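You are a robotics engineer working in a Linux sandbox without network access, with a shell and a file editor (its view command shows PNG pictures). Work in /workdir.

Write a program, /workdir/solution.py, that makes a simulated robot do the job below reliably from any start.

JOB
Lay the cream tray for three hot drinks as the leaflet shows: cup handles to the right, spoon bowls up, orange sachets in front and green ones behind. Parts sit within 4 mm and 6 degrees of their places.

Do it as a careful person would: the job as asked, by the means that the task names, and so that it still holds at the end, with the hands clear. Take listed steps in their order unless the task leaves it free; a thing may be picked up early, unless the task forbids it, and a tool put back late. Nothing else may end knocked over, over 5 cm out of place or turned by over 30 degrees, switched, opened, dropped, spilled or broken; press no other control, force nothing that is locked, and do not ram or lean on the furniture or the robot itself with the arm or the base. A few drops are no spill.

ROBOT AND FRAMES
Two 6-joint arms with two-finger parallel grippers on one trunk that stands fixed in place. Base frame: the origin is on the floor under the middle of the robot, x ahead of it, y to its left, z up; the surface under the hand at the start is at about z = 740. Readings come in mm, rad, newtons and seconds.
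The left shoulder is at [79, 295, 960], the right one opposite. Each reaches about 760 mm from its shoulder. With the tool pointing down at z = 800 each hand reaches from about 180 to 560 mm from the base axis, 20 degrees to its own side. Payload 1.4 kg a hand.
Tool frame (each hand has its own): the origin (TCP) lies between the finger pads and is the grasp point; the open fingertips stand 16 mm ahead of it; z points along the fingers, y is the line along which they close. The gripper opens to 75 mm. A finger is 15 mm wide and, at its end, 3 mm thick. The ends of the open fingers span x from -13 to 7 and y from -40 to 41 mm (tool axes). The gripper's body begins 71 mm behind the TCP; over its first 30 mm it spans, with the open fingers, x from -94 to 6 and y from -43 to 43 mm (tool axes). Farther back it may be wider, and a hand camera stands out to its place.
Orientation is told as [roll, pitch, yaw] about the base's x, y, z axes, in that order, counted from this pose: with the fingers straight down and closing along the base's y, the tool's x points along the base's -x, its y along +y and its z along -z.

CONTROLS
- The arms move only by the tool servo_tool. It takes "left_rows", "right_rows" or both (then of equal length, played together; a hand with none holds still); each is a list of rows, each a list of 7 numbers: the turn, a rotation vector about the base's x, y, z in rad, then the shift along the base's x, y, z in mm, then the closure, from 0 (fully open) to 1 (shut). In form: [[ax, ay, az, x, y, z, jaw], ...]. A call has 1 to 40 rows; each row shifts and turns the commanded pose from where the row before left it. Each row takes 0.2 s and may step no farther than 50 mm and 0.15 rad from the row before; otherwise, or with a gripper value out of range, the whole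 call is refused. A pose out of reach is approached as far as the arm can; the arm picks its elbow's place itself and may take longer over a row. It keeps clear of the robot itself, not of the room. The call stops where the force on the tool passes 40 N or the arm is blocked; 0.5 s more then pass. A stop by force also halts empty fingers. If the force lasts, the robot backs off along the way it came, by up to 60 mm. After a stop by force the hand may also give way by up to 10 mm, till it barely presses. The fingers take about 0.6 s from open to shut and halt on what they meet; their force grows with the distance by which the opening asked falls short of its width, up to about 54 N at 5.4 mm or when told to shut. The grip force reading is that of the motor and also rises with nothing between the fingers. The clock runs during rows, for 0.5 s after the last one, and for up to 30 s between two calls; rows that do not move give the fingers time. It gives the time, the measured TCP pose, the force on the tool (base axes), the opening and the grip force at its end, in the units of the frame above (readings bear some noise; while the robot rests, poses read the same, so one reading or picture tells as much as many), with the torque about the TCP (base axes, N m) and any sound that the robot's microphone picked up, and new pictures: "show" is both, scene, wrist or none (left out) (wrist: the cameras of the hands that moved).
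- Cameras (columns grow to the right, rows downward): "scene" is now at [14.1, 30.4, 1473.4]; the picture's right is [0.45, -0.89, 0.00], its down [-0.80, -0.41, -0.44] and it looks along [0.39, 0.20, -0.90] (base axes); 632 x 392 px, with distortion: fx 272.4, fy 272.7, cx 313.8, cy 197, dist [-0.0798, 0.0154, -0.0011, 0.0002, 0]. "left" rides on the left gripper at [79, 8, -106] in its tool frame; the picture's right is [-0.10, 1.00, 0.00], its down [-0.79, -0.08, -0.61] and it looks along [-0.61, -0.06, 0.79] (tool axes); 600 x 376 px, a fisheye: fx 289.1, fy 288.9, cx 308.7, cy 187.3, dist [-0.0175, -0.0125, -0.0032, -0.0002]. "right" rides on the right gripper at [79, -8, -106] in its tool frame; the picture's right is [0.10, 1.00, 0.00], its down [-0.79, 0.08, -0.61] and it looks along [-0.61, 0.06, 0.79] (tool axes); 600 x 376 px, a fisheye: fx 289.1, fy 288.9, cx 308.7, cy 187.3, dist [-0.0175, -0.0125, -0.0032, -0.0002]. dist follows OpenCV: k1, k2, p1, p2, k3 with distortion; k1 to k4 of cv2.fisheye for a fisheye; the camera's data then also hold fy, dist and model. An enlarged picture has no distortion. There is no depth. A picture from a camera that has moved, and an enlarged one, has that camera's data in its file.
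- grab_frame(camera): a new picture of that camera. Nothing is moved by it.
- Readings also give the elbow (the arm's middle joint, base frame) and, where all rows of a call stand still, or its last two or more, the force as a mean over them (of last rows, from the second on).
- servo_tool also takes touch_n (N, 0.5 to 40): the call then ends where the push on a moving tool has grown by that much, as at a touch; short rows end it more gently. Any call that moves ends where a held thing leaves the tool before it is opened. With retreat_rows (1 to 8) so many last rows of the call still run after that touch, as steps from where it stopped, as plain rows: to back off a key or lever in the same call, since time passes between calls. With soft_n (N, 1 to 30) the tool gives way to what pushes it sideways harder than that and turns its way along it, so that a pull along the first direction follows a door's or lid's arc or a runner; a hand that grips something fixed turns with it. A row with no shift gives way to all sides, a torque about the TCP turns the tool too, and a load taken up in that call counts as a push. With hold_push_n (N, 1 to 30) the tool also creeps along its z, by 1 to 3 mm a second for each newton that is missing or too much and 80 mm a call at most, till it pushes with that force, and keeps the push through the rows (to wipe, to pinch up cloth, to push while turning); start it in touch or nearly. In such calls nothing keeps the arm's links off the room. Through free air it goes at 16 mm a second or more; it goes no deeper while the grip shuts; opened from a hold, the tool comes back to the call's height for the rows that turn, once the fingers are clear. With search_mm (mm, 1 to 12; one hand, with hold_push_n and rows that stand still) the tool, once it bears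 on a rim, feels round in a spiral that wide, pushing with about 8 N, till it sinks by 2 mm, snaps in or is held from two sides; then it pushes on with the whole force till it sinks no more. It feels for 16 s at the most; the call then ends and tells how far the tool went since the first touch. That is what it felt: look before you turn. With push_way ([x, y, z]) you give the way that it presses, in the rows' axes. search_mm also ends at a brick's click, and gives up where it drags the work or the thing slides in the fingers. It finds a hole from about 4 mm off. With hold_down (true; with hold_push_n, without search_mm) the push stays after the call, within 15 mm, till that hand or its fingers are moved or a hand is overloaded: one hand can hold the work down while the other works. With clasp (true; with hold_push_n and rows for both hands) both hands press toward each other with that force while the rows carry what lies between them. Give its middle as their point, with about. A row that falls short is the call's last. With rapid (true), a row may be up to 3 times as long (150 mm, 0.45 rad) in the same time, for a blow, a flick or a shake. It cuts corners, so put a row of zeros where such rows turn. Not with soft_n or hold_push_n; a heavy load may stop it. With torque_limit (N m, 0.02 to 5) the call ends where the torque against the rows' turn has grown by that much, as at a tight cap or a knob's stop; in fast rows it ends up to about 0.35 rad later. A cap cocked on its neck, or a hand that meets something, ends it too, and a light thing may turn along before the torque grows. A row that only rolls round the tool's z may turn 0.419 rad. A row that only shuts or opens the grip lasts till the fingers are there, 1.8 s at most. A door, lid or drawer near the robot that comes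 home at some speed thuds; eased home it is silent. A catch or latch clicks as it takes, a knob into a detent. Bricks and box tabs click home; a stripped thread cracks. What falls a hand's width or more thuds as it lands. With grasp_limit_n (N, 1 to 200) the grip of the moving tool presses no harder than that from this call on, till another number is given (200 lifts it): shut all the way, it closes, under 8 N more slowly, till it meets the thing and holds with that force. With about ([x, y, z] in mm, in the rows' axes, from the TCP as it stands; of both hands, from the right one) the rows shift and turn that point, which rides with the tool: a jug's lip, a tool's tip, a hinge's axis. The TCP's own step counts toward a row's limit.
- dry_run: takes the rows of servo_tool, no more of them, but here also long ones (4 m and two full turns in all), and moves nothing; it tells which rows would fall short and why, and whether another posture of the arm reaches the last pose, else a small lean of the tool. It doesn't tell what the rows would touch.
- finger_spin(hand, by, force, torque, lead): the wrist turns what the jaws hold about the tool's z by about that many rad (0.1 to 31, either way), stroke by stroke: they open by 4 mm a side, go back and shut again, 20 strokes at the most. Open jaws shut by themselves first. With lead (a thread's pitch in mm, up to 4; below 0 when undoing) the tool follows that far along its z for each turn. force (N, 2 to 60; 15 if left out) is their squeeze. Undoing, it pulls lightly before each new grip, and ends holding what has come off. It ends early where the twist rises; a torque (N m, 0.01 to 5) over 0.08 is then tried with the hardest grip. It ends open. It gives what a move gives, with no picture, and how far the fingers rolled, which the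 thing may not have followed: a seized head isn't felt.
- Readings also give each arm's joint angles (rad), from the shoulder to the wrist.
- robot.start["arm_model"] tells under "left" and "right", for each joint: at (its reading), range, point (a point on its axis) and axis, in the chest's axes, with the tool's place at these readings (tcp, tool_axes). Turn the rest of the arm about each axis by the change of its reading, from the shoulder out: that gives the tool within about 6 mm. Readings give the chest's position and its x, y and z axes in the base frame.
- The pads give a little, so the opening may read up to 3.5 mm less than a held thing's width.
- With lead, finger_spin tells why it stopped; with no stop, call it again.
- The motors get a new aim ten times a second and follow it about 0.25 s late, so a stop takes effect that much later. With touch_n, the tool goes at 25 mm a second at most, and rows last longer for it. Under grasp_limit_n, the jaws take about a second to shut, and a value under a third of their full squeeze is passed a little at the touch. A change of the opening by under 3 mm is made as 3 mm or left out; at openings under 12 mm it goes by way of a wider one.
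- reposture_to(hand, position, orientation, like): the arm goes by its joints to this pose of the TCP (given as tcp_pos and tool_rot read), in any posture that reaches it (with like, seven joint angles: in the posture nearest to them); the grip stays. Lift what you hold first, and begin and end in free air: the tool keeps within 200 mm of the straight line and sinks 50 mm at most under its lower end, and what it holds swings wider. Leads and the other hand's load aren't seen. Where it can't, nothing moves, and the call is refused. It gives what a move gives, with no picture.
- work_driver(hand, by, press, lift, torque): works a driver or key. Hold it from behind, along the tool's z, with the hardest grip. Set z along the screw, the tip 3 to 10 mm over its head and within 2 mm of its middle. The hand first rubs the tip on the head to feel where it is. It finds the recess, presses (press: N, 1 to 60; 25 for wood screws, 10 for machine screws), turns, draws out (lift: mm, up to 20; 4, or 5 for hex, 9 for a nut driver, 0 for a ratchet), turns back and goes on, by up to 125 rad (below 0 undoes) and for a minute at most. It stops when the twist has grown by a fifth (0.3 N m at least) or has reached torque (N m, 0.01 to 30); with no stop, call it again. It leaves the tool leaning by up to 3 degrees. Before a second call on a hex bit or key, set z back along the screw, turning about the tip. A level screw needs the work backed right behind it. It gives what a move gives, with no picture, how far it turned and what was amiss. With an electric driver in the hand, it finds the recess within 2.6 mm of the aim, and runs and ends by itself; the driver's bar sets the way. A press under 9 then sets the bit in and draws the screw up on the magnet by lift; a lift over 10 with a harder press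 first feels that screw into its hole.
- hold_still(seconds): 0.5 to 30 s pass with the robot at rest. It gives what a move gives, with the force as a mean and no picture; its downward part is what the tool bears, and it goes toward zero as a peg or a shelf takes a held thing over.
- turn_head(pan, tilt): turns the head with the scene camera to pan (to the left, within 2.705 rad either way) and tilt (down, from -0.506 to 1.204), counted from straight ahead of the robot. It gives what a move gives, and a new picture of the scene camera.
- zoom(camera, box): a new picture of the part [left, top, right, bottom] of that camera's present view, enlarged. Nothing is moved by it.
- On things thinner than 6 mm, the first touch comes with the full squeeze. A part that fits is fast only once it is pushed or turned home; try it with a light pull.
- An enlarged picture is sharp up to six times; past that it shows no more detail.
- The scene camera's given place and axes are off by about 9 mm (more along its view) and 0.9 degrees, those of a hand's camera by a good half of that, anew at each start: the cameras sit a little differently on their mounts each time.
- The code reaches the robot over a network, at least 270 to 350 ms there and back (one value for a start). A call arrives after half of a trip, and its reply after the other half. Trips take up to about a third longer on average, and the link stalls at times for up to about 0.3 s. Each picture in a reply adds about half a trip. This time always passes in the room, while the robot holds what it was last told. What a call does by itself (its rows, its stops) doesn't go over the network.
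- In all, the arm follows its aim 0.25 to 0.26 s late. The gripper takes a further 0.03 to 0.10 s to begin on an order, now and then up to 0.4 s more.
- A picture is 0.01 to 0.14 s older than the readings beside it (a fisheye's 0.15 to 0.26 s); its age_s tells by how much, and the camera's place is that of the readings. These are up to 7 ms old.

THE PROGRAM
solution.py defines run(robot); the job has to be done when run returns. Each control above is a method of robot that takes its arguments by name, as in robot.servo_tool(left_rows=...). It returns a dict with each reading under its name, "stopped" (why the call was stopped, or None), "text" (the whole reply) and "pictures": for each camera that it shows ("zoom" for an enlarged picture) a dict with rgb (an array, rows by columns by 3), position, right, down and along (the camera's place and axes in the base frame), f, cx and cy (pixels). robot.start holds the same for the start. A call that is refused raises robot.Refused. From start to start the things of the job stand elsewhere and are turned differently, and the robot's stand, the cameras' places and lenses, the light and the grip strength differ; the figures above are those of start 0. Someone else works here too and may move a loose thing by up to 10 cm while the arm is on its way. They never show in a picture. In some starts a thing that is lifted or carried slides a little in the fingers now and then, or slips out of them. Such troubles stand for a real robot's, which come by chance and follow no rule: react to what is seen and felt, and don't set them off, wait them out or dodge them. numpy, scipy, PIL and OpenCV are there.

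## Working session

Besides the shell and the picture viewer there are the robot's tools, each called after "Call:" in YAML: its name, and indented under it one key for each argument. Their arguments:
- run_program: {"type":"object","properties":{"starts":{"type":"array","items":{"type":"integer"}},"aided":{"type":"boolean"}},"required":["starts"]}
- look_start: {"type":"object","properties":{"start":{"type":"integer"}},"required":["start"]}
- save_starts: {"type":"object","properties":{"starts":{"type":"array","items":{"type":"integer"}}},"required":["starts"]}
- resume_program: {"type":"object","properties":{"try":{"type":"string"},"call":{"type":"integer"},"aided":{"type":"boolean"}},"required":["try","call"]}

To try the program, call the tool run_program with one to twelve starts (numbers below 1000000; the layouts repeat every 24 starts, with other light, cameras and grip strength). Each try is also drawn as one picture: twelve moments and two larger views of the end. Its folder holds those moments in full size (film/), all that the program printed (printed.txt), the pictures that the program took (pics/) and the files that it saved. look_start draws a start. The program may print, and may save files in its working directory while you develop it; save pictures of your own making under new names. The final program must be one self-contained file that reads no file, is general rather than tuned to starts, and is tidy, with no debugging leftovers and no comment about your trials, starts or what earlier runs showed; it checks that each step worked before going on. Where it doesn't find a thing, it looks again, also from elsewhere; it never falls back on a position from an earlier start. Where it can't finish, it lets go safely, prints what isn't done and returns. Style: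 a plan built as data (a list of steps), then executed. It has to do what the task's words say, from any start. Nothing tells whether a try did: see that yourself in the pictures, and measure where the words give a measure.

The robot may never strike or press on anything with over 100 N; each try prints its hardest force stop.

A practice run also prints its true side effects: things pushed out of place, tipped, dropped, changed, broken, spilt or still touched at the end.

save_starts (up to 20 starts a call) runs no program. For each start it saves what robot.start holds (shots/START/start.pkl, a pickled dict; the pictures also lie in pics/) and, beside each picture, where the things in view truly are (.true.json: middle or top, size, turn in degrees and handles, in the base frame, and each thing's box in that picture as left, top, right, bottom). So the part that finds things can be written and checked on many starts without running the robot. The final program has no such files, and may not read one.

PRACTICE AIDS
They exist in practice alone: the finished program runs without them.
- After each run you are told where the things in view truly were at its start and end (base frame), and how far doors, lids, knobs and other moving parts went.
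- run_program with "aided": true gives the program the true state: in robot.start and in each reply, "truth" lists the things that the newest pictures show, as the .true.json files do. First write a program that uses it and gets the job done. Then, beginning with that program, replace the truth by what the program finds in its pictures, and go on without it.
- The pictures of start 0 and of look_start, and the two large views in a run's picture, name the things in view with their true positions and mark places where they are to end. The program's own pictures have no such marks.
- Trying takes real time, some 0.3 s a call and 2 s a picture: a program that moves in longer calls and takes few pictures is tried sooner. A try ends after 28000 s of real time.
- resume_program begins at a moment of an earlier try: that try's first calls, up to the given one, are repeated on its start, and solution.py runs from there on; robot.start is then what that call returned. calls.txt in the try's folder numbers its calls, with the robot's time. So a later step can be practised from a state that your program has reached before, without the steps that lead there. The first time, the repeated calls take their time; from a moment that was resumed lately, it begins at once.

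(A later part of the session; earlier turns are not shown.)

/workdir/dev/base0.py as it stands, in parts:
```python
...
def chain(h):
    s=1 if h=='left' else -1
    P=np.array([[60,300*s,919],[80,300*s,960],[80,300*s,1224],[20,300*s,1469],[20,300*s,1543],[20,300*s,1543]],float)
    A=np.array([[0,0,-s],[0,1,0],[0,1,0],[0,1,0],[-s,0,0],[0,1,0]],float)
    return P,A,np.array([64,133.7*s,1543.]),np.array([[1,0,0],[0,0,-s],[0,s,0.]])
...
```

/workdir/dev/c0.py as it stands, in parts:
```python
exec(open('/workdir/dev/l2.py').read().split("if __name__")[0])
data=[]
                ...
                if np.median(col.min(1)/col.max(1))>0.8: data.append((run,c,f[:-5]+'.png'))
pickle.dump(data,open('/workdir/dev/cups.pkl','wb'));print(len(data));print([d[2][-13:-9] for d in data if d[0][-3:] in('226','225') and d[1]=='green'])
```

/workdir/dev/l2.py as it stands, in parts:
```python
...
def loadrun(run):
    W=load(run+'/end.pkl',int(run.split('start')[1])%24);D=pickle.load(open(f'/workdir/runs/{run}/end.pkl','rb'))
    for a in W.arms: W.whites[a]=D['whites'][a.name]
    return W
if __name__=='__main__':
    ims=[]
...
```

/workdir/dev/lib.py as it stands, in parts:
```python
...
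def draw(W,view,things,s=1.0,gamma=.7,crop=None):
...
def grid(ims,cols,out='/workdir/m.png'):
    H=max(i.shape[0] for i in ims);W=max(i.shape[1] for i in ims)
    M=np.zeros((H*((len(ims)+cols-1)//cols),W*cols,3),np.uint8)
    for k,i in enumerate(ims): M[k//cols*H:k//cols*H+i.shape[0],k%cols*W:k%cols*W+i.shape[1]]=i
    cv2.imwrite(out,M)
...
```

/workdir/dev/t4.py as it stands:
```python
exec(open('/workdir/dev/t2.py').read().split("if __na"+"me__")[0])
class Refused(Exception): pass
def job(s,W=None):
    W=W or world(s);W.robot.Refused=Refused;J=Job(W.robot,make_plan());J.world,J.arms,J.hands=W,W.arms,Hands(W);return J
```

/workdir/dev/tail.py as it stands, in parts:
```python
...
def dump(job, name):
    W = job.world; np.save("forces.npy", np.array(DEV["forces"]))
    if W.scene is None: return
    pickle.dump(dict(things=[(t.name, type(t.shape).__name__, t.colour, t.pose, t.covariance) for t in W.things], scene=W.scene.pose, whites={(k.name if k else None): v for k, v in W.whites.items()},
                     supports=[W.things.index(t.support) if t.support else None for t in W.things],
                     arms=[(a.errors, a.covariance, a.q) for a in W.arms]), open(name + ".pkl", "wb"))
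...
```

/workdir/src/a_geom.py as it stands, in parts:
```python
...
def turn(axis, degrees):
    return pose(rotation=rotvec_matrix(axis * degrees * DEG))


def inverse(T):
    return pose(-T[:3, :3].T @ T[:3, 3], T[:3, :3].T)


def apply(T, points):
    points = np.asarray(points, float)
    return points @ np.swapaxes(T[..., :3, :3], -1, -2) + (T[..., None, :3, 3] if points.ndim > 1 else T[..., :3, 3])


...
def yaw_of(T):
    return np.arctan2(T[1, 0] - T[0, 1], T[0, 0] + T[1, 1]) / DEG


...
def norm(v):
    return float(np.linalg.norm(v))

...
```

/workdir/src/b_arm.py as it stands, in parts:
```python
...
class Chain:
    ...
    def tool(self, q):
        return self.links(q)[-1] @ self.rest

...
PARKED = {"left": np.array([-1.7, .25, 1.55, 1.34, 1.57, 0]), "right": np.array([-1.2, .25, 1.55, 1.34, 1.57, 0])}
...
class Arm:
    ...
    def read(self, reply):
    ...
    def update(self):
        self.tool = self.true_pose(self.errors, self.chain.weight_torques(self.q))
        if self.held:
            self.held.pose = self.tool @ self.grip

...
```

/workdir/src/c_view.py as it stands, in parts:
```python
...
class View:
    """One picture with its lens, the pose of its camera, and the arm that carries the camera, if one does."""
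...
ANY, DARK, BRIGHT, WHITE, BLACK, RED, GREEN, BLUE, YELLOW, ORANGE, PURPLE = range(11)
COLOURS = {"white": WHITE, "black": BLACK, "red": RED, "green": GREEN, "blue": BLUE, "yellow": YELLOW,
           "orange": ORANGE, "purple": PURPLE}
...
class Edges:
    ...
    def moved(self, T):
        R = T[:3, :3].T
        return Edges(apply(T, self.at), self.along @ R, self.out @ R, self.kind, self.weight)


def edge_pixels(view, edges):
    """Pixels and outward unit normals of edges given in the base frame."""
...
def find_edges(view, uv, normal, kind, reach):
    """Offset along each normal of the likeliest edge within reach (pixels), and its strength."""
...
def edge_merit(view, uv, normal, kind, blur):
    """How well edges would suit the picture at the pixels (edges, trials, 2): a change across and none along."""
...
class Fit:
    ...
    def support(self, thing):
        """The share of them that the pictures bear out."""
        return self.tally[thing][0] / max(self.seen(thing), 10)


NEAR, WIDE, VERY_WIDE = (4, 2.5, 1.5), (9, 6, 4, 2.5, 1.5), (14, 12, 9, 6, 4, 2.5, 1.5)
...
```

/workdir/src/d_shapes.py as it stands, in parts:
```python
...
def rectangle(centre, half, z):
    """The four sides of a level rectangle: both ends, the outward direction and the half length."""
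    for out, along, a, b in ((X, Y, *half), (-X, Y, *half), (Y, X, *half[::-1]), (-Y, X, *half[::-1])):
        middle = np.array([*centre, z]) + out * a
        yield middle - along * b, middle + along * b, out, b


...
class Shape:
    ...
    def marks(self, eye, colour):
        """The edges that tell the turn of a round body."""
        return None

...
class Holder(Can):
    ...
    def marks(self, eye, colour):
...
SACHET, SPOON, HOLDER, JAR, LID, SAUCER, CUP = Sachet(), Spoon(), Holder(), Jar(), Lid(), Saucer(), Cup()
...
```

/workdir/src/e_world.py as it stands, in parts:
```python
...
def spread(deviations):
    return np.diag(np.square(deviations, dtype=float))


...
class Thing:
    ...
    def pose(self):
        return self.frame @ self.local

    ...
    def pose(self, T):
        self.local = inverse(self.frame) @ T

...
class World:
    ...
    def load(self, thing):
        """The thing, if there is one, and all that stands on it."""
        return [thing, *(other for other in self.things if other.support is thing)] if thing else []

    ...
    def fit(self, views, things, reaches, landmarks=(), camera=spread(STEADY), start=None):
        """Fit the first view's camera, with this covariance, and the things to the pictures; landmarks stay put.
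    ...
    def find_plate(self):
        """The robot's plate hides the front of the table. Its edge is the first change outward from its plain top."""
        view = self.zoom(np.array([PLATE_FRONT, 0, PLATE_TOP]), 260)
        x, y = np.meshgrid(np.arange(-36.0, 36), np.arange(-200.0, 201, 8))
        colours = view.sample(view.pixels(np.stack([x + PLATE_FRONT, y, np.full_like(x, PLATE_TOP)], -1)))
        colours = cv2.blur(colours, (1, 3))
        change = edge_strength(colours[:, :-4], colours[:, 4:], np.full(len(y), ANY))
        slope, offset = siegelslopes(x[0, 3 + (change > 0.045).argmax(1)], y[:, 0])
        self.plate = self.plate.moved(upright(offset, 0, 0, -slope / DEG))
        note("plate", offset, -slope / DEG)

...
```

```bash
cd /workdir; cat src/h_run.py; cat src/g_skills.py
```

```text
# ------------------------------------------------------------------ the job

ROUGH, FINE, FINEST = (6.5, 12.0), (3.0, 4.5), (1.6, 2.5)      # mm and degrees that are aimed at
ALLOWED = (3.8, 5.7)                                            # and those that will do in the end
MOST_MOVES = 9


@dataclass(eq=False)
class Step:
    """Bring a thing of this name to a pose in the frame of its support."""
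    name: str
    support: str
    pose: np.ndarray
    rim: float
    lift: float = 35.0
    period: float = 0.0
    aim: tuple = FINE
    patience: int = 2       # how often it is placed for the sake of that aim


def make_plan():
    def on_tray(xy):
        return shift(*xy, TRAY.FLOOR)
    slots, drinks = slot_places(*TRAY.RACK), ("blue", "green", "red")
    rows = ("orange", "orange", "purple", "purple", "green", "green")

    def cutlery(aim):
        yield Step("holder", "tray", on_tray(TRAY.HOLDER_RING), 6.2, period=120, aim=aim, patience=5)
        for tube in HOLDER.TUBES:
            yield Step("spoon", "holder", tube @ shift(z=HOLDER.FLOOR),
                       HOLDER.TUBE_TOP - HOLDER.FLOOR, HOLDER.wall, 360)
    return [*(Step(rows[i] + " sachet", "tray", on_tray(slots[i]), 33.4, 92, 360) for i in (5, 3, 1, 4, 2, 0)),
            *cutlery(ROUGH),        # the spoons push the holder about as they go in,
            *cutlery(FINEST),       # so it is set right when all are in
            *(Step(colour + " jar", "tray", on_tray(ring), 6.1) for colour, ring in TRAY.JAR_RINGS.items()),
            *(Step(colour + " lid", colour + " jar", shift(z=JAR.HEIGHT - LID.SEAT), LID.SEAT)
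              for colour in TRAY.JAR_RINGS),
            *(Step(colour + " saucer", "tray", on_tray(TRAY.SAUCER_RINGS[colour]), 2.1) for colour in drinks),
            *(Step(colour + " cup", colour + " saucer", upright(0, 0, SAUCER.WELL, -90), 2.7, 40, 360)
              for colour in drinks[::-1])]


INVENTORY = [("box", FULL_BOX, WHITE), ("stand", STAND, ANY),
             *((f"{colour} {kind}", shape, COLOURS[colour]) for kind, shape in (("cup", CUP), ("saucer", SAUCER))
               for colour in ("red", "green", "blue")),
             ("holder", HOLDER, BLACK),
             *((f"{colour} {kind}", shape, COLOURS[colour]) for kind, shape in (("jar", JAR), ("lid", LID))
               for colour in ("yellow", "white"))]


class Job:
    """Works through a plan, always at the first step that the table does not show to be done."""

    def __init__(self, robot, plan):
        self.plan, self.arms = plan, [Arm(robot, "left"), Arm(robot, "right")]
        self.world = World(robot, self.arms)
        self.hands, self.moves, self.placings = Hands(self.world), Counter(), Counter()
        self.measured = []      # the things that have been measured since the last move
        self.troubles = (Trouble, robot.Refused, ValueError)

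    def named(self, name):
        return [thing for thing in self.world.things if thing.name == name and not thing.lost]

    def survey(self):
        """Find everything with the head's camera, calibrate the hands, and look with them for what is still missing."""
        world = self.world
        for arm in self.arms:
            arm.swing([PARKED[arm.name]])
        world.find_tray()
        world.find_plate()
        world.search(world.expect("leaflet", LEAFLET, ANY), [world.zoom(apply(world.tray.pose, [250, 0, 110]), 400)],
                     world.tray.pose[:2, 3] + [[120, -100], [300, 100]])
        world.look_over()
        for entry in INVENTORY:
            world.search(world.expect(*entry), world.panorama)
            self.unpack()
        for arm in self.arms:
            self.hands.calibrate(arm)

    def unpack(self):
        """Add the sachets and the spoons once the box and the stand are found."""
        for box in self.named("box"):
            if box.shape is FULL_BOX:
                self.world.find_sachets(box)
        for stand in self.named("stand"):
            if not any(thing.shape is SPOON for thing in self.world.things):
                self.world.find_spoons(stand)

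    def review(self):
        """Check that everything is where it is believed to be, and look for whatever is not."""
        world = self.world
        world.look_over()
        things = sorted((thing for thing in world.things if thing.shape is not LEAFLET), key=lambda thing: thing.level)
        for thing in things:
            behind_mesh = thing.shape.slim and thing.support and isinstance(thing.support.shape, Holder)
            if thing.lost or behind_mesh or thing in [arm.held for arm in self.arms]:
                continue
            agreement = world.agreement(thing, world.panorama)
            if agreement < BORNE_OUT:
                note("MOVED", thing.name, agreement)
                before = thing.local, thing.covariance, thing.support
                thing.lose()
                if not self.find(thing, max(BORNE_OUT, agreement + 0.2)) and agreement > 0.35:
                    thing.local, thing.covariance, thing.support = before
        for thing in things:
            if thing.lost and not thing.support and not self.find(thing):
                self.hands.look_about(thing)
            if not thing.lost and not thing.fallen:
                thing.backdrop = world.panorama
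        self.unpack()

    def find(self, thing, least=BORNE_OUT):
        """Look for a lost thing: in the places near where it was, then round that spot, then everywhere."""
        world, spot = self.world, thing.last[:2, 3]
        places = [place for place in self.nests(thing)
                  if norm(place.poses()[0][:2, 3] - spot) < (20 if thing.shape.slim else 80)]
        quality, T, support = world.search_at(thing, places)
        near = np.clip(spot + [[-150], [150]], *WORK_AREA)
        if quality > 0.8 or not world.search(thing, [world.zoom(np.r_[spot, MAT], 230)], near, max(least, quality)):
            if quality > least + 0.08:
                thing.put(T, SEEN_FROM_AFAR, support)
            else:
                world.search(thing, world.panorama, WORK_AREA, least)
        note("FOUND", thing.name, not thing.lost, thing.pose[:3, 3], tilt_of(thing.pose), thing.last[:3, 3])
        return not thing.lost

    def place(self, step):
        """The step's place, turned as the tray is as far as its support allows; None if that is not known."""
        for support in self.named(step.support):
            twist, period = yaw_of(self.world.tray.pose) - yaw_of(support.pose), support.shape.period
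            local = turn(Z, twist - wrap(twist, period) if period else twist) @ step.pose
            return Place(support, local, step.rim, step.lift, step.period)
        return None

    def nests(self, thing):
        """The free places in which a thing of this shape can stand."""
        tray, kind = self.world.tray, thing.name.split()[-1]
        places = [self.place(step) for step in self.plan if step.name.endswith(kind)]
        if thing.shape is SACHET:
            places += [Place(box, shift(x, y, BOX.FLOOR), 33.8, SACHET.lift, 360)
                       for box in self.named("box") for x, y in slot_places(0, 0)]
        elif thing.shape is SPOON:
            places = [replace(place, period=30) for place in places if place]
            places += [Place(stand, shift(x, 0, STAND.FLOOR), 41.5, SPOON.lift, 30)
                       for stand in self.named("stand") for x in STAND.HOLES]
        elif thing.shape is CUP:
            places = [replace(place, period=45) for place in places if place]
        elif thing.shape.tips:
            places += [Place(tray, shift(*ring, TRAY.FLOOR), 2.1) for ring in TRAY.SAUCER_RINGS.values()]
        others = [other for other in self.world.things if other.shape.tips and other is not thing]
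        return [place for place in places if place and all(
            other is place.support or norm(other.pose[:3, 3] - place.poses()[0][:3, 3]) > 15 for other in others)]

    def occupant(self, step):
        place = self.place(step)
        return next((thing for thing in self.named(step.name) if place and place.holds(thing)), None)

    def error(self, step):
        """By how many mm and degrees the step's thing is off: on its support, and at last also on the tray."""
        thing, place = self.occupant(step), self.place(step)
        if thing is None:
            return np.full(2, np.inf)
        on_tray = [Place(self.world.tray, below.pose @ step.pose, period=step.period)
                   for below in self.plan[:self.plan.index(step)]
                   if below.name == step.support and below.aim is not ROUGH]
        return np.max([each.error(thing) for each in (place, *on_tray)], axis=0)

    def is_done(self, step):
        riders = self.world.load(self.occupant(step))[1:]
        worth_refining = self.placings[step] < step.patience and all(rider.shape.slim for rider in riders)
        return np.all(self.error(step) < np.maximum(step.aim, 0 if worth_refining else ALLOWED))

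    def next_step(self):
        """The first step that is not done; one that is only not exact is passed over when it has had its moves."""
        for step in self.plan:
            thing = self.occupant(step)
            if self.is_done(step) or thing and self.moves[step] >= MOST_MOVES:
                continue
            if thing and thing not in self.measured:
                self.measure(thing)
            if not self.is_done(step):
                return step
        return None

    def measure(self, thing):
        """Measure a thing that has been placed, along with a loose thing that carries it."""
        thing = thing.support if thing.support and thing.support.shape.tips else thing
        load = self.world.load(thing)
        closely = thing.fallen or load[-1].shape.slim and len(load) > 1
        if not (closely and self.attempt(self.hands.inspect, thing)):
            self.world.measure(thing)
        self.measured += load

    def next_move(self, step, place):
        """The best move toward a step; None if a closer look shows that the thing has to be sought again."""
        taken = [self.occupant(other) for other in self.plan]
        things = [self.occupant(step)] if self.occupant(step) else [t for t in self.named(step.name) if t not in taken]
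        if not place or not things:
            raise Trouble(f"the {step.name if place else step.support} cannot be found")
        moves, planner = [], self.hands.planner
        for thing in [thing for thing in things if thing.fallen] or things:
            if thing.fallen:
                self.measure(thing)
                if thing.lost:
                    return None
            loaded = len(self.world.load(thing)) > 1
            if isinstance(thing.shape, Holder):
                thing.shape = FULL_HOLDER if loaded else HOLDER
            nearly_right = place.holds(thing) and place.error(thing)[1] < 18
            if thing.shape.adjustable and nearly_right and (loaded or self.moves[step] % 3):
                moves += [planner.adjustment(arm, thing, place) for arm in self.arms]
                if np.isfinite(min(moves).cost):
                    break
            stations = [nest for nest in self.nests(thing) if not nest.holds(thing)]
            if thing.shape is SPOON:
                holes = [nest for nest in stations if thing.fallen and nest.support.shape is STAND]
                stations = [replace(place, period=30), *holes]
            moves.append(planner.route(thing, place, stations))
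        move = min(moves)
        if not np.isfinite(move.cost):
            if not move.thing.support:
                move.thing.lose()
                self.hands.look_about(move.thing)
            raise Trouble(f"there is no way to bring the {step.name} to its place")
        note("route", move.thing.name, round(move.cost, 1), move.arm.name, move.goal is place, "A" if move.in_place else move.passed)
        return move

    def carry_out(self, step):
        """Make one move toward a step."""
        hands, place = self.hands, self.place(step)
        move, self.measured = self.next_move(step, place), []
        if move is None:
            return
        thing = move.thing
        origin = next((nest for nest in self.nests(thing) if nest.holds(thing)), None) or Place(
            self.world.tray, inverse(self.world.tray.pose) @ thing.pose, 0.0, thing.lift, 360 if thing.fallen else 15)
        try:
            if move.in_place:
                hands.adjust(move.arm, thing, move.grasp, place, move.in_place)
            else:
                hands.pick(move.arm, thing, move.grasp)
                hands.put(hands.hand_over(move.arm, move.goal) if move.passed else move.arm, move.goal)
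            self.placings[step] += move.goal is place
            for arm in self.arms:
                hands.park(arm)
            self.measure(thing)
            if move.goal is place and not self.is_done(step):
                hands.planner.failures.append(move)
        except self.troubles as trouble:
            note("TROUBLE", trouble)
            hands.planner.failures.append(move)
            self.recover(thing, move.goal, origin)

    def attempt(self, action, *arguments):
        """Whether the action runs without trouble."""
        try:
            action(*arguments)
        except self.troubles as trouble:
            note("TROUBLE again", trouble)
            return False
        return True

    def get_clear(self, shape):
        """Draw both hands back and park the empty ones. Returns the arm that still holds something, if one does."""
        for _ in range(3):
            for arm in sorted(self.arms, key=lambda arm: bool(arm.held)):
                self.attempt(self.hands.withdraw, arm, shape)
            if all([self.attempt(self.hands.park, arm) for arm in self.arms]):
                break
        return next((arm for arm in self.arms if arm.held), None)

    def recover(self, thing, goal, origin):
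        """Get the hands clear. If one still holds the thing, look about, and put it at its goal or anywhere safe."""
        if not thing.support and not thing.lost and all(arm.held is not thing for arm in self.arms):
            thing.lose()
        arm = self.get_clear(thing.shape)
        if arm:
            self.attempt(self.review)
        for place, anyhow in ((goal, False), (origin, False), *((nest, True) for nest in [origin, *self.nests(thing)])):
            if arm and not place.support.lost:
                self.attempt(self.hands.put, arm, place, anyhow)
                arm = self.get_clear(thing.shape)
        if arm:
            self.attempt(self.hands.let_down, arm)
            self.get_clear(thing.shape)
        if thing.support:
            self.measure(thing)
        elif not thing.lost:
            thing.lose()

    def work(self):
        self.survey()
        while True:
            self.review()
            step = self.next_step()
            if step is None:
                for thing in filter(None, map(self.occupant, self.plan)):
                    if thing not in self.measured:
< truncated lines 301-377 >
...OOKOUTS, key=lambda spot: norm(spot - thing.last[:2, 3]))):
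            arm = self.world.arms[int(spot[1] < 0)]
            if thing.lost and not arm.held:
                self.park(self.world.other(arm))
                view = self.view_from_above(arm, np.array([*spot, MAT]), 5, roll, margin=ROOMY + 25)
                if view:
                    self.world.search(thing, [view], np.add(spot, [[-150, -190], [150, 190]]))
        for arm in self.world.arms:
            self.park(arm)

    def inspect(self, thing):
        """Measure a thing, and what stands in it, with a further picture from close above on either side."""
        arm, views = self.world.arms[int(thing.middle[1] < 0)], []
        point, distance, steeper = (thing.middle, 235, -10) if thing.fallen else (thing.middle + 45 * Z, 185, 0)
        for side in (1, -1):
            for lean, roll, steep in CLOSE_VIEWPOINTS:
                with suppress(NoWay):
                    view = self.view_from_above(arm, point, lean, side * roll, distance, steep + steeper)
                    if view and not self.world.look(arm, view=view):
                        views.append(self.world.zoom(point, 80 + 45 * thing.fallen, view))
                        break
        self.park(arm)
        self.world.measure(thing, views)

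    def watch(self, arm, things=(), near=None, both=False, strict=True):
        """Look with the hand's camera, or with the head's too; what stands near a point helps to place the hand."""
        world, view = self.world, self.world.hand_view(arm)
        near = things[0].middle if near is None else near
        others = [t for t in world.things if t not in (*things, arm.held, world.tray) and t.shape is not LEAFLET]
        helpers = sorted((t for t in others if norm(t.middle - near) < 170), key=lambda t: norm(t.middle - near))[:5]
        if both or world.look(arm, things, helpers, view=view):
            missed = world.look(arm, things, helpers, [world.zoom(near, 165)], view)
            if missed and strict:
                raise Trouble(f"the {missed[0].name} is not where it should be")
        return view

    def check_round(self, view, but):
        """Before the hand that took this view goes down: make sure that no other thing near it has been moved."""
        world, spot = self.world, np.r_[view.arm.tool[:2, 3], MAT]
        things = [thing for thing in world.things if not thing.support and norm(thing.middle - spot) < 300
                  and thing not in (*but, world.tray) and thing.shape is not LEAFLET and self.alarms[thing] < 2]
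        views = [view, world.zoom(spot, 340)] if things else []
        for thing in things:
            if world.agreement(thing, views) < 0.2:
                self.alarms[thing] += 1
                thing.lose()
                raise Trouble(f"the {thing.name} has been moved")

    def approach(self, arm, thing, grasp, style, both=False, rotation=None):
        """Bring the open fingers round the thing, looking on the way. They are turned as it is, unless told how."""
        shape, arm.clasp = thing.shape, thing.shape.clasp(grasp)

        def target(distance):
            tool = lifted(thing.pose @ grasp, thing.pose[:3, 3], 0, style)
            tool = tool if rotation is None else pose(tool[:3, 3], rotation)
            return backed_off(arm.clasp.way_in, tool, distance, style)
        things = [thing, *([thing.support] if thing.support not in (None, self.world.tray) else [])]
        arm.open_to(arm.clasp.gap)
        self.travel(arm, arm.angles(target(shape.depth + HOVER)))
        self.check_round(self.watch(arm, things, both=True), things)
        arm.step(target(shape.depth + 14))
        self.watch(arm, things, both=both)
        note("  approach", arm.miss(target(shape.depth + 14)))
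        arm.creep(target, shape.depth + 14, shape.depth + 3, 6)
        arm.settle(target(shape.depth + 3), within=1.5)
        arm.creep(target, shape.depth + 3, 0, 7)
        self.watch(arm, things)
        arm.settle(target(0), within=0.9)
        note("  at", arm.miss(target(0)), arm.force)
        if norm(arm.miss(target(0))[:3]) > 2.5 and norm(arm.force) > 12 and not thing.fallen:
            raise Trouble(f"the {arm.name} hand bears on something at the {thing.name}")

    def take(self, arm, thing, grasp, turned):
        """Shut the fingers; they bring the thing to the turned pose, and centre it between them."""
        arm.squeeze(thing.shape.squeeze)
        note("  width", arm.width)
        if not max(0.96 * arm.clasp.width - 4.3, 0.4) < arm.width < arm.clasp.width + 4:
            raise Trouble(f"the {arm.name} hand did not get the {thing.name}")
        if thing.shape.flat and thing.shape.across(grasp):      # held by its edges, it keeps its twist
            grasp = turn(Z, yaw_of(inverse(turned) @ arm.tool @ inverse(grasp))) @ grasp
        slip = difference(inverse(arm.tool) @ turned @ grasp, np.eye(4)) * SLIDING
        thing.put(turned, thing.shape.play)
        arm.held, arm.held_width = thing, arm.width
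        arm.grip = arm.first_grip = nudged(np.eye(4), slip) @ inverse(grasp)
        arm.update()

    def pick(self, arm, thing, grasp):
        costs = self.planner.taking(arm, thing, grasp[None])[..., 0]
        i, k = np.unravel_index(costs.argmin(), costs.shape)
        shape, lift = thing.shape, thing.lift
        style, twist = shape.styles[i], turn(Z, shape.twists[k])
        self.approach(arm, thing, twist @ grasp, style, rotation=(thing.pose @ grasp)[:3, :3] if thing.fallen else None)
        if thing.fallen and shape.flat:     # the fingertips go right down to what it lies on
            arm.follow([shift(z=-7) @ arm.command], 3)
            note("  pressed", arm.miss(thing.pose @ grasp), arm.force)
        self.take(arm, thing, grasp, lifted(thing.pose @ twist, thing.pose[:3, 3], 0, style))
        foot = thing.pose[:3, 3]
        start, clear = leaned(arm.tool, foot, -style.lean()), min(lift, 55 if shape.slim else 40)
        for low, high, stride in ((0, clear, 10), (clear, lift, 26))[:1 + (clear < lift)]:
            arm.creep(lambda height: lifted(start, foot, height, style), low, high, stride, arm.grip[:3, 3])
        self.watch(arm, near=thing.middle)

    def hand_over(self, giver, place):
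        """Pass the held thing to the other hand, which is returned."""
        thing, taker = giver.held, self.world.other(giver)
        onward = self.planner.leaving(taker, thing, place, thing.shape.grasps).min((0, 1))
        cost, chosen, meeting = self.planner.meeting(giver, inverse(giver.grip), taker, thing, onward)
        note("  meeting", cost)
        if not np.isfinite(cost):
            raise Trouble(f"the hands cannot pass the {thing.name}")
        grasp = thing.shape.grasps[chosen]
        self.travel(giver, giver.angles(meeting @ inverse(giver.grip)))
        self.watch(giver, near=thing.middle, both=True)
        thing.put(thing.pose, (2, 2, 2, 1, 1, 1))
        giver.held = None
        try:
            self.approach(taker, thing, grasp, thing.shape.styles[0], both=True)
            self.take(taker, thing, grasp, thing.pose)
        finally:
            giver.held = thing
        self.release(giver)
        self.watch(taker, near=thing.middle, both=True)
        with suppress(NoWay):       # if the taker is in the way, the giver waits where it is
            self.park(giver)
        return taker

    def put(self, arm, place, anyhow=False):
        """Set the held thing down at the place; `anyhow`, also if it cannot be seen or does not go in."""
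        for last in (False, False, True):
            style = self.lower(arm, place, last, anyhow)
            if style:
                return self.leave(arm, place, style)
        raise Trouble(f"the {arm.held.name} does not go down into its place")

    def lower(self, arm, place, last, anyhow):
        """Bring the held thing into the place and return in which style; or stay above it and return None."""
        thing, shape, foot = arm.held, arm.held.shape, arm.grip[:3, 3]
        costs = self.planner.leaving(arm, thing, place, inverse(arm.grip)[None])[..., 0]
        note("  put cost", costs.min(), costs.min(1))
        if not np.isfinite(costs.min()):
            raise Trouble(f"the {thing.name} cannot be put down with this grip")
        i, chosen = np.unravel_index(costs.argmin(), costs.shape)
        style, high, low, edge = shape.styles[i], place.rim + 16, place.rim + 7, place.rim + 2.5

        def target(height):
            seat = shift(shape.slant * style.lean()) @ place.poses()[chosen]
            return lifted(seat @ inverse(arm.grip), seat[:3, 3], height, style)

        def miss(height):
            return arm.miss(target(height), arm.grip[:3, 3])

        def watch(things=(), both=True):
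            return self.watch(arm, things, thing.middle, both, not anyhow)

        def has_turned(grip, degrees):
            note("  turned in hand", norm(difference(arm.grip, grip)[3:]))
            return norm(difference(arm.grip, grip)[3:]) > degrees and not (anyhow and last)

        def line_up():
            if norm(miss(low)[3:]) > 2.0:
                arm.step(target(low))
            arm.creep(target, low, edge, 3, foot)
            arm.settle(target(edge), foot)
            note("  at rim", miss(edge))

        def descend():
            marks = np.linspace(edge, 3, int(place.rim / 6) + 2)
            for upper, lower in zip(marks, marks[1:]):
                arm.creep(target, upper, lower, 6, foot, (0.4, 0.4, 0.3))
                if miss(lower)[2] < (-4 if arm.force[2] > 5 else -12):
                    return
            if shape.flat:
                arm.settle(target(3), foot)
            if not shape.slim:      # pressing on a slim thing would swing its foot aside
                arm.creep(target, 3, -2, 6, foot, (0.4, 0.4, 0))
        grip = arm.grip
        self.travel(arm, arm.angles(target(place.lift)))
        self.check_round(watch([] if place.support is self.world.tray else [place.support]), [thing, place.support])
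        if has_turned(grip, 8):
            return None
        arm.step(target(high + 4))
        arm.step(target(high))
        arm.creep(target, high, low, 5, foot)
        grip = arm.grip
        watch()
        note("  lower", low, miss(low), arm.force, place)
        if has_turned(grip, 5):     # too near the rim to be turned back
            arm.creep(target, low, place.lift, 26, foot, (0, 0, 0))
        else:
            line_up()
            descend()
            watch(both=False)
            note("  lower", 0, miss(0), arm.force, place)
            down = -miss(0)[2] < max(2.2, place.rim / 3)
            true = shape.flat or norm(miss(0)[:2]) < 2.2 and place.error(thing)[1] < 3.2
            if down and (true or last) or anyhow and last:
                return style
            arm.creep(target, -miss(0)[2], place.lift, 12, foot)
        watch()
        return None

    def adjust(self, arm, thing, grasp, place, style):
        """Set a thing right where it stands: a pinch straightens it, and with any other grasp the hand moves it."""
        if thing.shape.pinches(grasp):
            self.approach(arm, thing, grasp, style, rotation=(place.nearest(thing.pose) @ grasp)[:3, :3])
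            seat = place.nearest(thing.pose)
            arm.step(seat @ grasp)
            arm.settle(seat @ grasp, within=0.5)
            note("  pinch", arm.miss(seat @ grasp))
            self.take(arm, thing, grasp, seat)
        else:
            self.approach(arm, thing, grasp, style)
            self.take(arm, thing, inverse(thing.pose) @ arm.tool, thing.pose)
            for last in (False, False, False, True):
                self.watch(arm, near=thing.middle)
                target = place.nearest(thing.pose) @ inverse(arm.grip)
                miss = arm.miss(target, arm.grip[:3, 3])
                note("  turn", miss, arm.force, place)
                if last or norm(miss[:2]) < 0.8 and norm(miss[3:]) < 1.3:
                    break
                if norm(miss[3:]) > 1.0:
                    arm.step(target)
                arm.settle(target, arm.grip[:3, 3])
        self.leave(arm, place, style)

    def leave(self, arm, place, style):
        """Let go of the held thing at the place, and see how it stands."""
        thing = arm.held
        self.release(arm, style)
        place.receive(thing)
        self.watch(arm, [thing], both=True)
        place.seat(thing)
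        note("placed", place, thing)

    def let_down(self, arm):
        """The last resort: lower the held thing until it bears on something, and let it go."""
        thing = arm.held
        height = apply(thing.pose, thing.shape.skin)[:, 2].min() - TABLE
        with suppress(Trouble):
            arm.follow([shift(z=-height) @ arm.command], 5, touch_n=12)
        if arm.held:
            self.release(arm)

    def release(self, arm, style=None):
        """Open the fingers and back them off: straight, if the arm reaches."""
        shape, start = arm.held.shape, raised(arm.tool, arm.held.shape.rise)
        arm.held = None
        arm.open_to(arm.clasp.gap, shape.rise)
        straight = [distance for distance in shape.depth + np.arange(4, HOVER + 1, 4)
                    if strain(arm.angles(backed_off(arm.clasp.way_out, start, distance, shape.styles[0]))) < 5]
        style = shape.styles[0] if straight or not style else style
        arm.creep(lambda distance: backed_off(arm.clasp.way_out, start, distance, style), 0,
                  max(straight, default=shape.depth + HOVER), 9)
        note("  released", max(straight, default=0) - shape.depth)

    def withdraw(self, arm, shape):
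        """Get the hand, with what it holds, out of a tight spot."""
        arm.play_rows([])
        if arm.parked:
            return
        if not arm.held and arm.closure == 1:
            arm.open_to(arm.clasp.gap)
        start, distances, options = arm.tool, np.arange(0, 111, 5.0), []
        room = self.planner.room(self.world.load(arm.held))

        def target(distance, style):
            if arm.held:
                return lifted(start, apply(start, arm.grip[:3, 3]), distance, style)
            return backed_off(arm.clasp.way_out if arm.clasp else -Z, start, distance, style)
        for i, style in enumerate(shape.styles[:2]):
            tools = np.array([target(distance, style) for distance in distances])
            gaps, link_gaps = self.planner.gauge(arm)(tools), room.clearance(padded_arm(arm, tools))
            usable = np.isfinite(strain(arm.angles(tools))) & (link_gaps > min(link_gaps[0] - 1, 10))
            usable &= gaps > min(gaps[0], 0) - 6 - 20 * bool(arm.held)
            merits = np.minimum(gaps, 15) - np.abs(distances - 50) / 20 - i
            options += [(merits[k], distances[k], i) for k in range(len(distances)) if usable[1:k + 1].all()]
        _, distance, i = max(options)
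        arm.creep(lambda d: target(d, shape.styles[i]), 0, distance, 10, gain=(0.3, 0.3, 0))
```

```bash
cd /workdir/dev; cat > c1.py <<'EOF'
exec(open('/workdir/dev/l2.py').read().split("if __name__")[0])
data=pickle.load(open('/workdir/dev/cups.pkl','rb'))
sel=[d for d in data if d[0][-3:] in('226','225') and d[1]=='green']
ims=[]
for run,c,f in sel:
    W=loadrun(run);cup=[t for t in W.things if t.name==c+' cup'][0]
    v=View(pic(f),W.scene.pose)
    im=draw(W,v,[],3,crop=(apply(cup.pose,[25,0,35]),165))
    cv2.putText(im,run[-3:]+' '+f[-13:-9]+' %.1f'%(v.focal[0]/norm(cup.middle-v.pose[:3,3])),(3,15),0,.5,(0,0,255),1)
    ims.append(im)
grid(ims,5);print(len(ims))
EOF
python3 c1.py
```

```text
9
```

View /workdir/m.png

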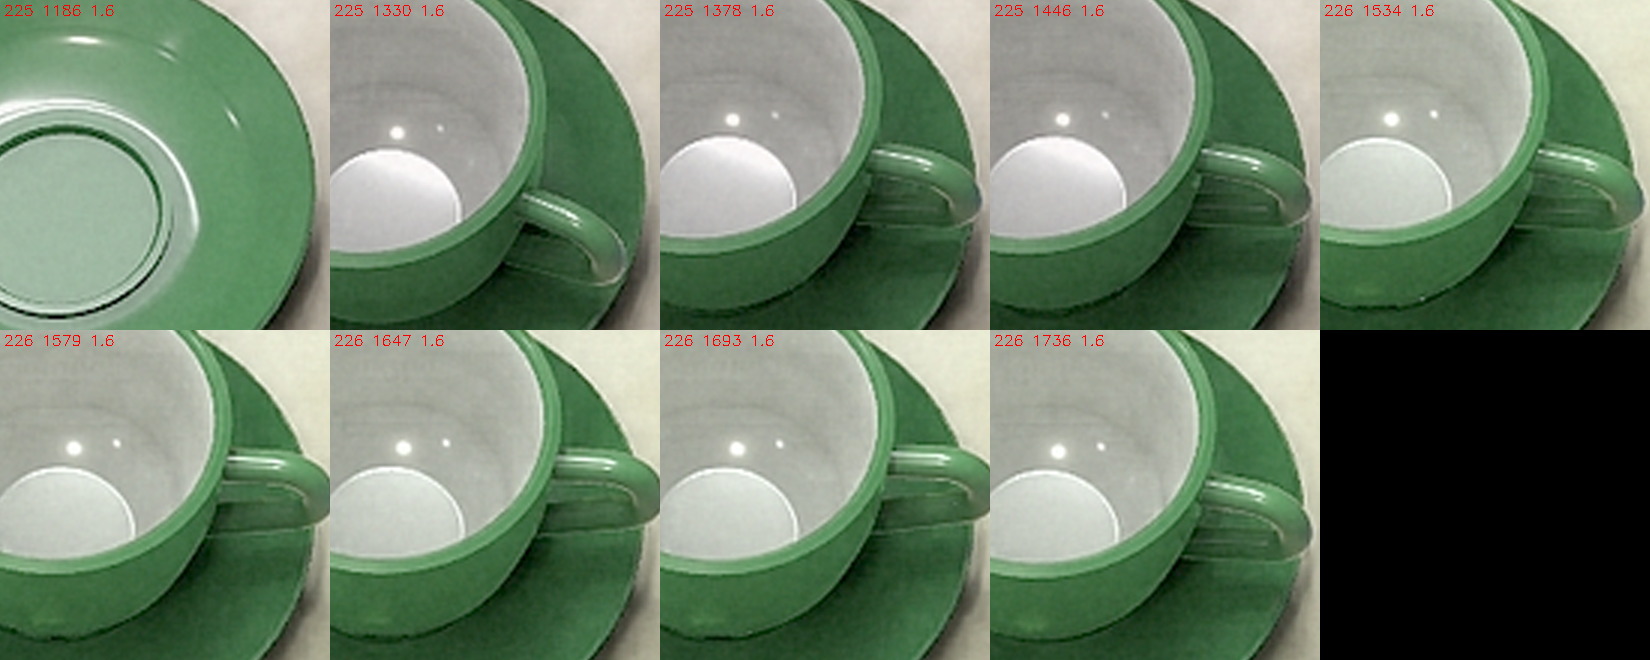

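```bash
cd /workdir/dev; cat > c2.py <<'EOF'
exec(open('/workdir/dev/l2.py').read().split("if __name__")[0])
data=pickle.load(open('/workdir/dev/cups.pkl','rb'))
out=[];Ws={}
for run,c,f in data:
    if run not in Ws: Ws={run:loadrun(run)}
    W=Ws[run];cup=[t for t in W.things if t.name==c+' cup'][0]
    for a in W.arms: a.q=PARKED[a.name];a.reading=a.chain.tool(a.q);a.update()
    v=View(pic(f),W.scene.pose);keep=cup.local.copy(),cup.covariance
    cup.covariance=spread((2,2,.5,1,1,.01));fit=W.fit([v],[cup],WIDE[1:]);T=cup.pose;sup=fit.support(cup)
    cup.local,cup.covariance=keep
    out.append((run,c,f,W.scene.pose,T,yaw_of(inverse(W.tray.pose)@T),sup))
pickle.dump(out,open('/workdir/dev/cups2.pkl','wb'))
print(np.round(sorted(o[-1] for o in out),2))
EOF
python3 c2.py; grep -n "settling\|drift" ../src/d_shapes.py
```

```text
[0.11 0.69 0.71 0.71 0.71 0.71 0.71 0.71 0.72 0.72 0.72 0.72 0.72 0.73 0.73 0.73 0.74 0.74 0.74 0.74 0.74 0.74 0.75 0.75 0.75 0.75 0.75 0.75 0.75 0.75 0.75 0.75 0.75
 0.75 0.75 0.75 0.75 0.76 0.76 0.76 0.76 0.76 0.76 0.76 0.76 0.76 0.76 0.76 0.76 0.76 0.76 0.76 0.76 0.77 0.77 0.77 0.77 0.77 0.77 0.78 0.78 0.78 0.78 0.78 0.78 0.78
 0.79 0.79 0.79 0.79 0.79 0.79 0.79 0.79 0.79 0.79 0.79 0.79 0.79 0.79 0.79 0.79 0.79 0.79 0.79 0.79 0.79 0.79 0.79 0.79 0.79 0.79 0.8  0.8  0.8  0.8  0.8  0.8  0.8
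 0.8  0.8  0.8  0.8  0.8  0.8  0.8  0.8  0.8  0.8  0.8  0.8  0.8  0.8  0.8  0.8  0.81 0.81 0.81 0.81 0.81 0.81 0.81 0.82 0.82 0.82 0.82 0.82 0.82 0.82 0.82 0.82 0.83
 0.83 0.83 0.83 0.83 0.83 0.83 0.83 0.84 0.84 0.85 0.85]
248:    drift = (0.4, 0.4, 0.3, 0.2, 0.2, 0.8)      # how far a fitted pose is still doubted at the next look
249:    settling = (2, 2, 0.3, 0.7, 0.7, 8)         # how far it may have moved in its place
295:    period, tips, drift = 180.0, False, (0.5, 0.5, 0.2, 0.05, 0.05, 0.3)
384:    play, drift = (1.5, 0.2, 1.5, 0.3, 2.0, 0.4), (0.4, 0.4, 0.1, 0.2, 0.4, 0.4)
386:    settling, wobbles = (2, 2, 0.3, 0.7, 2, 3), [turn(Y, 4), turn(Y, -4)]
420:    play, drift = (1.5, 0.5, 1.5, 1.0, 3.0, 2.0), (0.4, 0.4, 0.1, 0.6, 0.6, 1.0)
422:    settling = (1.5, 1.5, 0.3, 2, 2, 4)
464:    period, drift, wobbles = 120.0, (0.4, 0.4, 0.3, 0.2, 0.2, 2.0), [turn(Z, 8), turn(Z, -8)]
```

```bash
cd /workdir/dev; cat > c3.py <<'EOF'
exec(open('/workdir/dev/l2.py').read().split("if __name__")[0])
import matplotlib;matplotlib.use('Agg');import matplotlib.pyplot as plt
data=[d for d in pickle.load(open('/workdir/dev/cups2.pkl','rb')) if d[-1]>.5]
yaws=np.arange(-25,25.1,.5)
def curves(v,T,col):
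    res={k:[] for k in('any0.8','any1.2','any2','bright','colour','strength')}
    for y in yaws:
        P=T@turn(Z,y);m=CUP.marks(apply(inverse(P),v.pose[:3,3]),col).moved(P);uv,n=edge_pixels(v,m)
        for k,kind,b in(('any0.8',ANY,.8),('any1.2',ANY,1.2),('any2',ANY,2.),('bright',BRIGHT,1.2),('colour',col,1.2)):
            res[k].append(edge_merit(v,uv[:,None],n,np.full(len(m),kind),b).sum()/(len(m)+10))
        res['strength'].append(np.minimum(find_edges(v,uv,n,m.kind,1.0)[1],.1).sum()/(len(m)+10))
    return res
R=[]
for run,c,f,S,T,yaw,sup in data:
    R.append(curves(View(pic(f),S),T,COLOURS[c]))
pickle.dump(R,open('cups3.pkl','wb'))
fig,ax=plt.subplots(3,6,figsize=(17,9))
for d,r in zip(data,R):
    for j,k in enumerate(r):
        a=ax[('red','green','blue').index(d[1]),j];a.plot(yaws,r[k],lw=.5);a.set_title(d[1]+' '+k)
plt.tight_layout();plt.savefig('/workdir/m.png',dpi=90)
EOF
python3 c3.py
```

```text
Traceback (most recent call last):
  File "/workdir/dev/c3.py", line 2, in <module>
    import matplotlib;matplotlib.use('Agg');import matplotlib.pyplot as plt
    ^^^^^^^^^^^^^^^^^
ModuleNotFoundError: No module named 'matplotlib'
```

View /workdir/m.png

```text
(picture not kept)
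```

```bash
cd /workdir/dev; cat > plot.py <<'EOF'
def plot(curves,xs,lo,hi,title,w=270,h=260):
    im=np.full((h,w,3),255,np.uint8)
    for x in(-10,0,10): u=int((x-xs[0])/(xs[-1]-xs[0])*w);cv2.line(im,(u,0),(u,h),(200,200,200))
    v=int(h-(0-lo)/(hi-lo)*h);cv2.line(im,(0,v),(w,v),(200,200,200))
    rng=np.random.default_rng(0)
    for c in curves:
        p=np.c_[(xs-xs[0])/(xs[-1]-xs[0])*w,h-(np.array(c)-lo)/(hi-lo)*h]
        cv2.polylines(im,[np.round(p*16).astype(np.int32)],False,tuple(int(k) for k in rng.integers(0,200,3)),1,cv2.LINE_AA,4)
    cv2.putText(im,title,(3,14),0,.5,(0,0,0),1);cv2.rectangle(im,(0,0),(w-1,h-1),(0,0,0));return im
EOF
python3 - <<'EOF'
s=open('c3.py').read()
s=s.replace("import matplotlib;matplotlib.use('Agg');import matplotlib.pyplot as plt","exec(open('plot.py').read())")
s=s.split("fig,ax")[0]+'''
grid([plot([r[k] for d,r in zip(data,R) if d[1]==c],yaws,*((0,.07) if k=='strength' else (-.25,.45)),c+' '+k) for c in('red','green','blue') for k in R[0]],6)
'''
open('c3.py','w').write(s)
EOF
python3 c3.py
```

```text
(no output)
```

View /workdir/m.png

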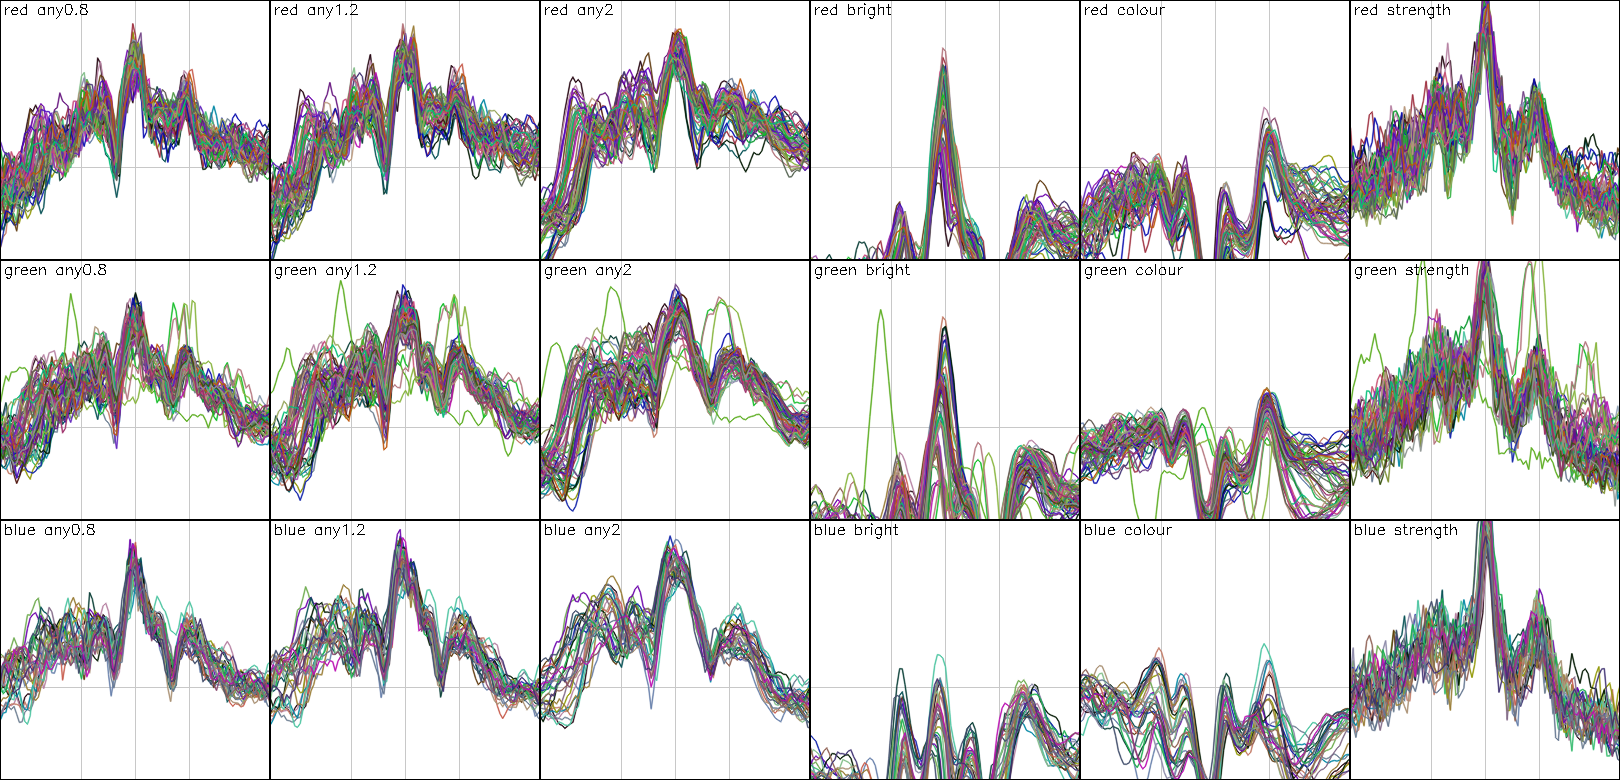

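```bash
cd /workdir/dev; cat > c4.py <<'EOF'
import pickle,numpy as np
from scipy.ndimage import gaussian_filter1d as G
np.set_printoptions(precision=2,suppress=True,linewidth=170)
data=[d for d in pickle.load(open('/workdir/dev/cups2.pkl','rb')) if d[-1]>.5];R=pickle.load(open('cups3.pkl','rb'));yaws=np.arange(-25,25.1,.5)
def test(name,f):
    ms=[];off=[]
    for d,r in zip(data,R):
        c=f({k:np.array(v) for k,v in r.items()});i=c.argmax();far=np.abs(yaws-yaws[i])>4
        ms.append((c[i]-c[far].max())/(c[i]-np.median(c)));off.append(yaws[i])
    off=np.array(off);print(name,np.percentile(ms,[0,2,10,50]),'sd',off[abs(off)<4].std().round(2),off[abs(off)<4].mean().round(2),[(d[0][-3:],d[1][0],d[2][-13:-9],round(d[5]+o)) for d,o in zip(data,off) if abs(o)>4])
for k in('any0.8','any1.2','any2','strength'):
    test(k,lambda r:r[k]);test(k+' smooth',lambda r:G(r[k],1.5))
test('mix',lambda r:r['any1.2']+6*r['strength'])
test('mix s',lambda r:G(r['any1.2']+6*r['strength'],1))
EOF
python3 c4.py
```

```text
any0.8 [0.07 0.14 0.24 0.45] sd 0.73 -0.1 [('205', 'r', '1949', -95), ('225', 'g', '1330', -101), ('226', 'g', '1579', -83), ('226', 'g', '1647', -81), ('226', 'g', '1693', -79)]
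any0.8 smooth [0.05 0.11 0.27 0.49] sd 0.51 -0.14 [('205', 'r', '1949', -95), ('225', 'g', '1330', -101), ('226', 'g', '1579', -82), ('226', 'g', '1647', -82), ('226', 'g', '1693', -80)]
any1.2 [0.04 0.1  0.27 0.48] sd 1.01 -0.04 [('225', 'g', '1330', -101), ('226', 'g', '1579', -81), ('226', 'g', '1647', -81), ('226', 'g', '1693', -81)]
any1.2 smooth [0.03 0.15 0.31 0.49] sd 0.76 -0.06 [('225', 'g', '1330', -101), ('226', 'g', '1579', -82), ('226', 'g', '1647', -82), ('226', 'g', '1693', -81)]
any2 [0.04 0.14 0.27 0.53] sd 0.92 0.31 [('214', 'r', '1774', -95), ('225', 'g', '1330', -101), ('226', 'g', '1579', -81), ('226', 'g', '1647', -82), ('226', 'g', '1693', -81)]
any2 smooth [0.05 0.18 0.3  0.55] sd 0.76 0.33 [('225', 'g', '1330', -101), ('226', 'g', '1579', -81), ('226', 'g', '1647', -81), ('226', 'g', '1693', -81)]
strength [0.3  0.36 0.42 0.54] sd 0.42 0.06 [('225', 'g', '1330', -101), ('226', 'g', '1579', -82), ('226', 'g', '1647', -82), ('226', 'g', '1693', -80)]
strength smooth [0.37 0.4  0.47 0.6 ] sd 0.31 -0.03 [('225', 'g', '1330', -101), ('226', 'g', '1579', -82), ('226', 'g', '1647', -82), ('226', 'g', '1693', -80)]
mix [0.26 0.34 0.41 0.54] sd 0.57 -0.03 [('225', 'g', '1330', -101), ('226', 'g', '1579', -82), ('226', 'g', '1647', -82), ('226', 'g', '1693', -80)]
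mix s [0.3  0.35 0.43 0.57] sd 0.41 -0.02 [('225', 'g', '1330', -101), ('226', 'g', '1579', -82), ('226', 'g', '1647', -82), ('226', 'g', '1693', -80)]
```

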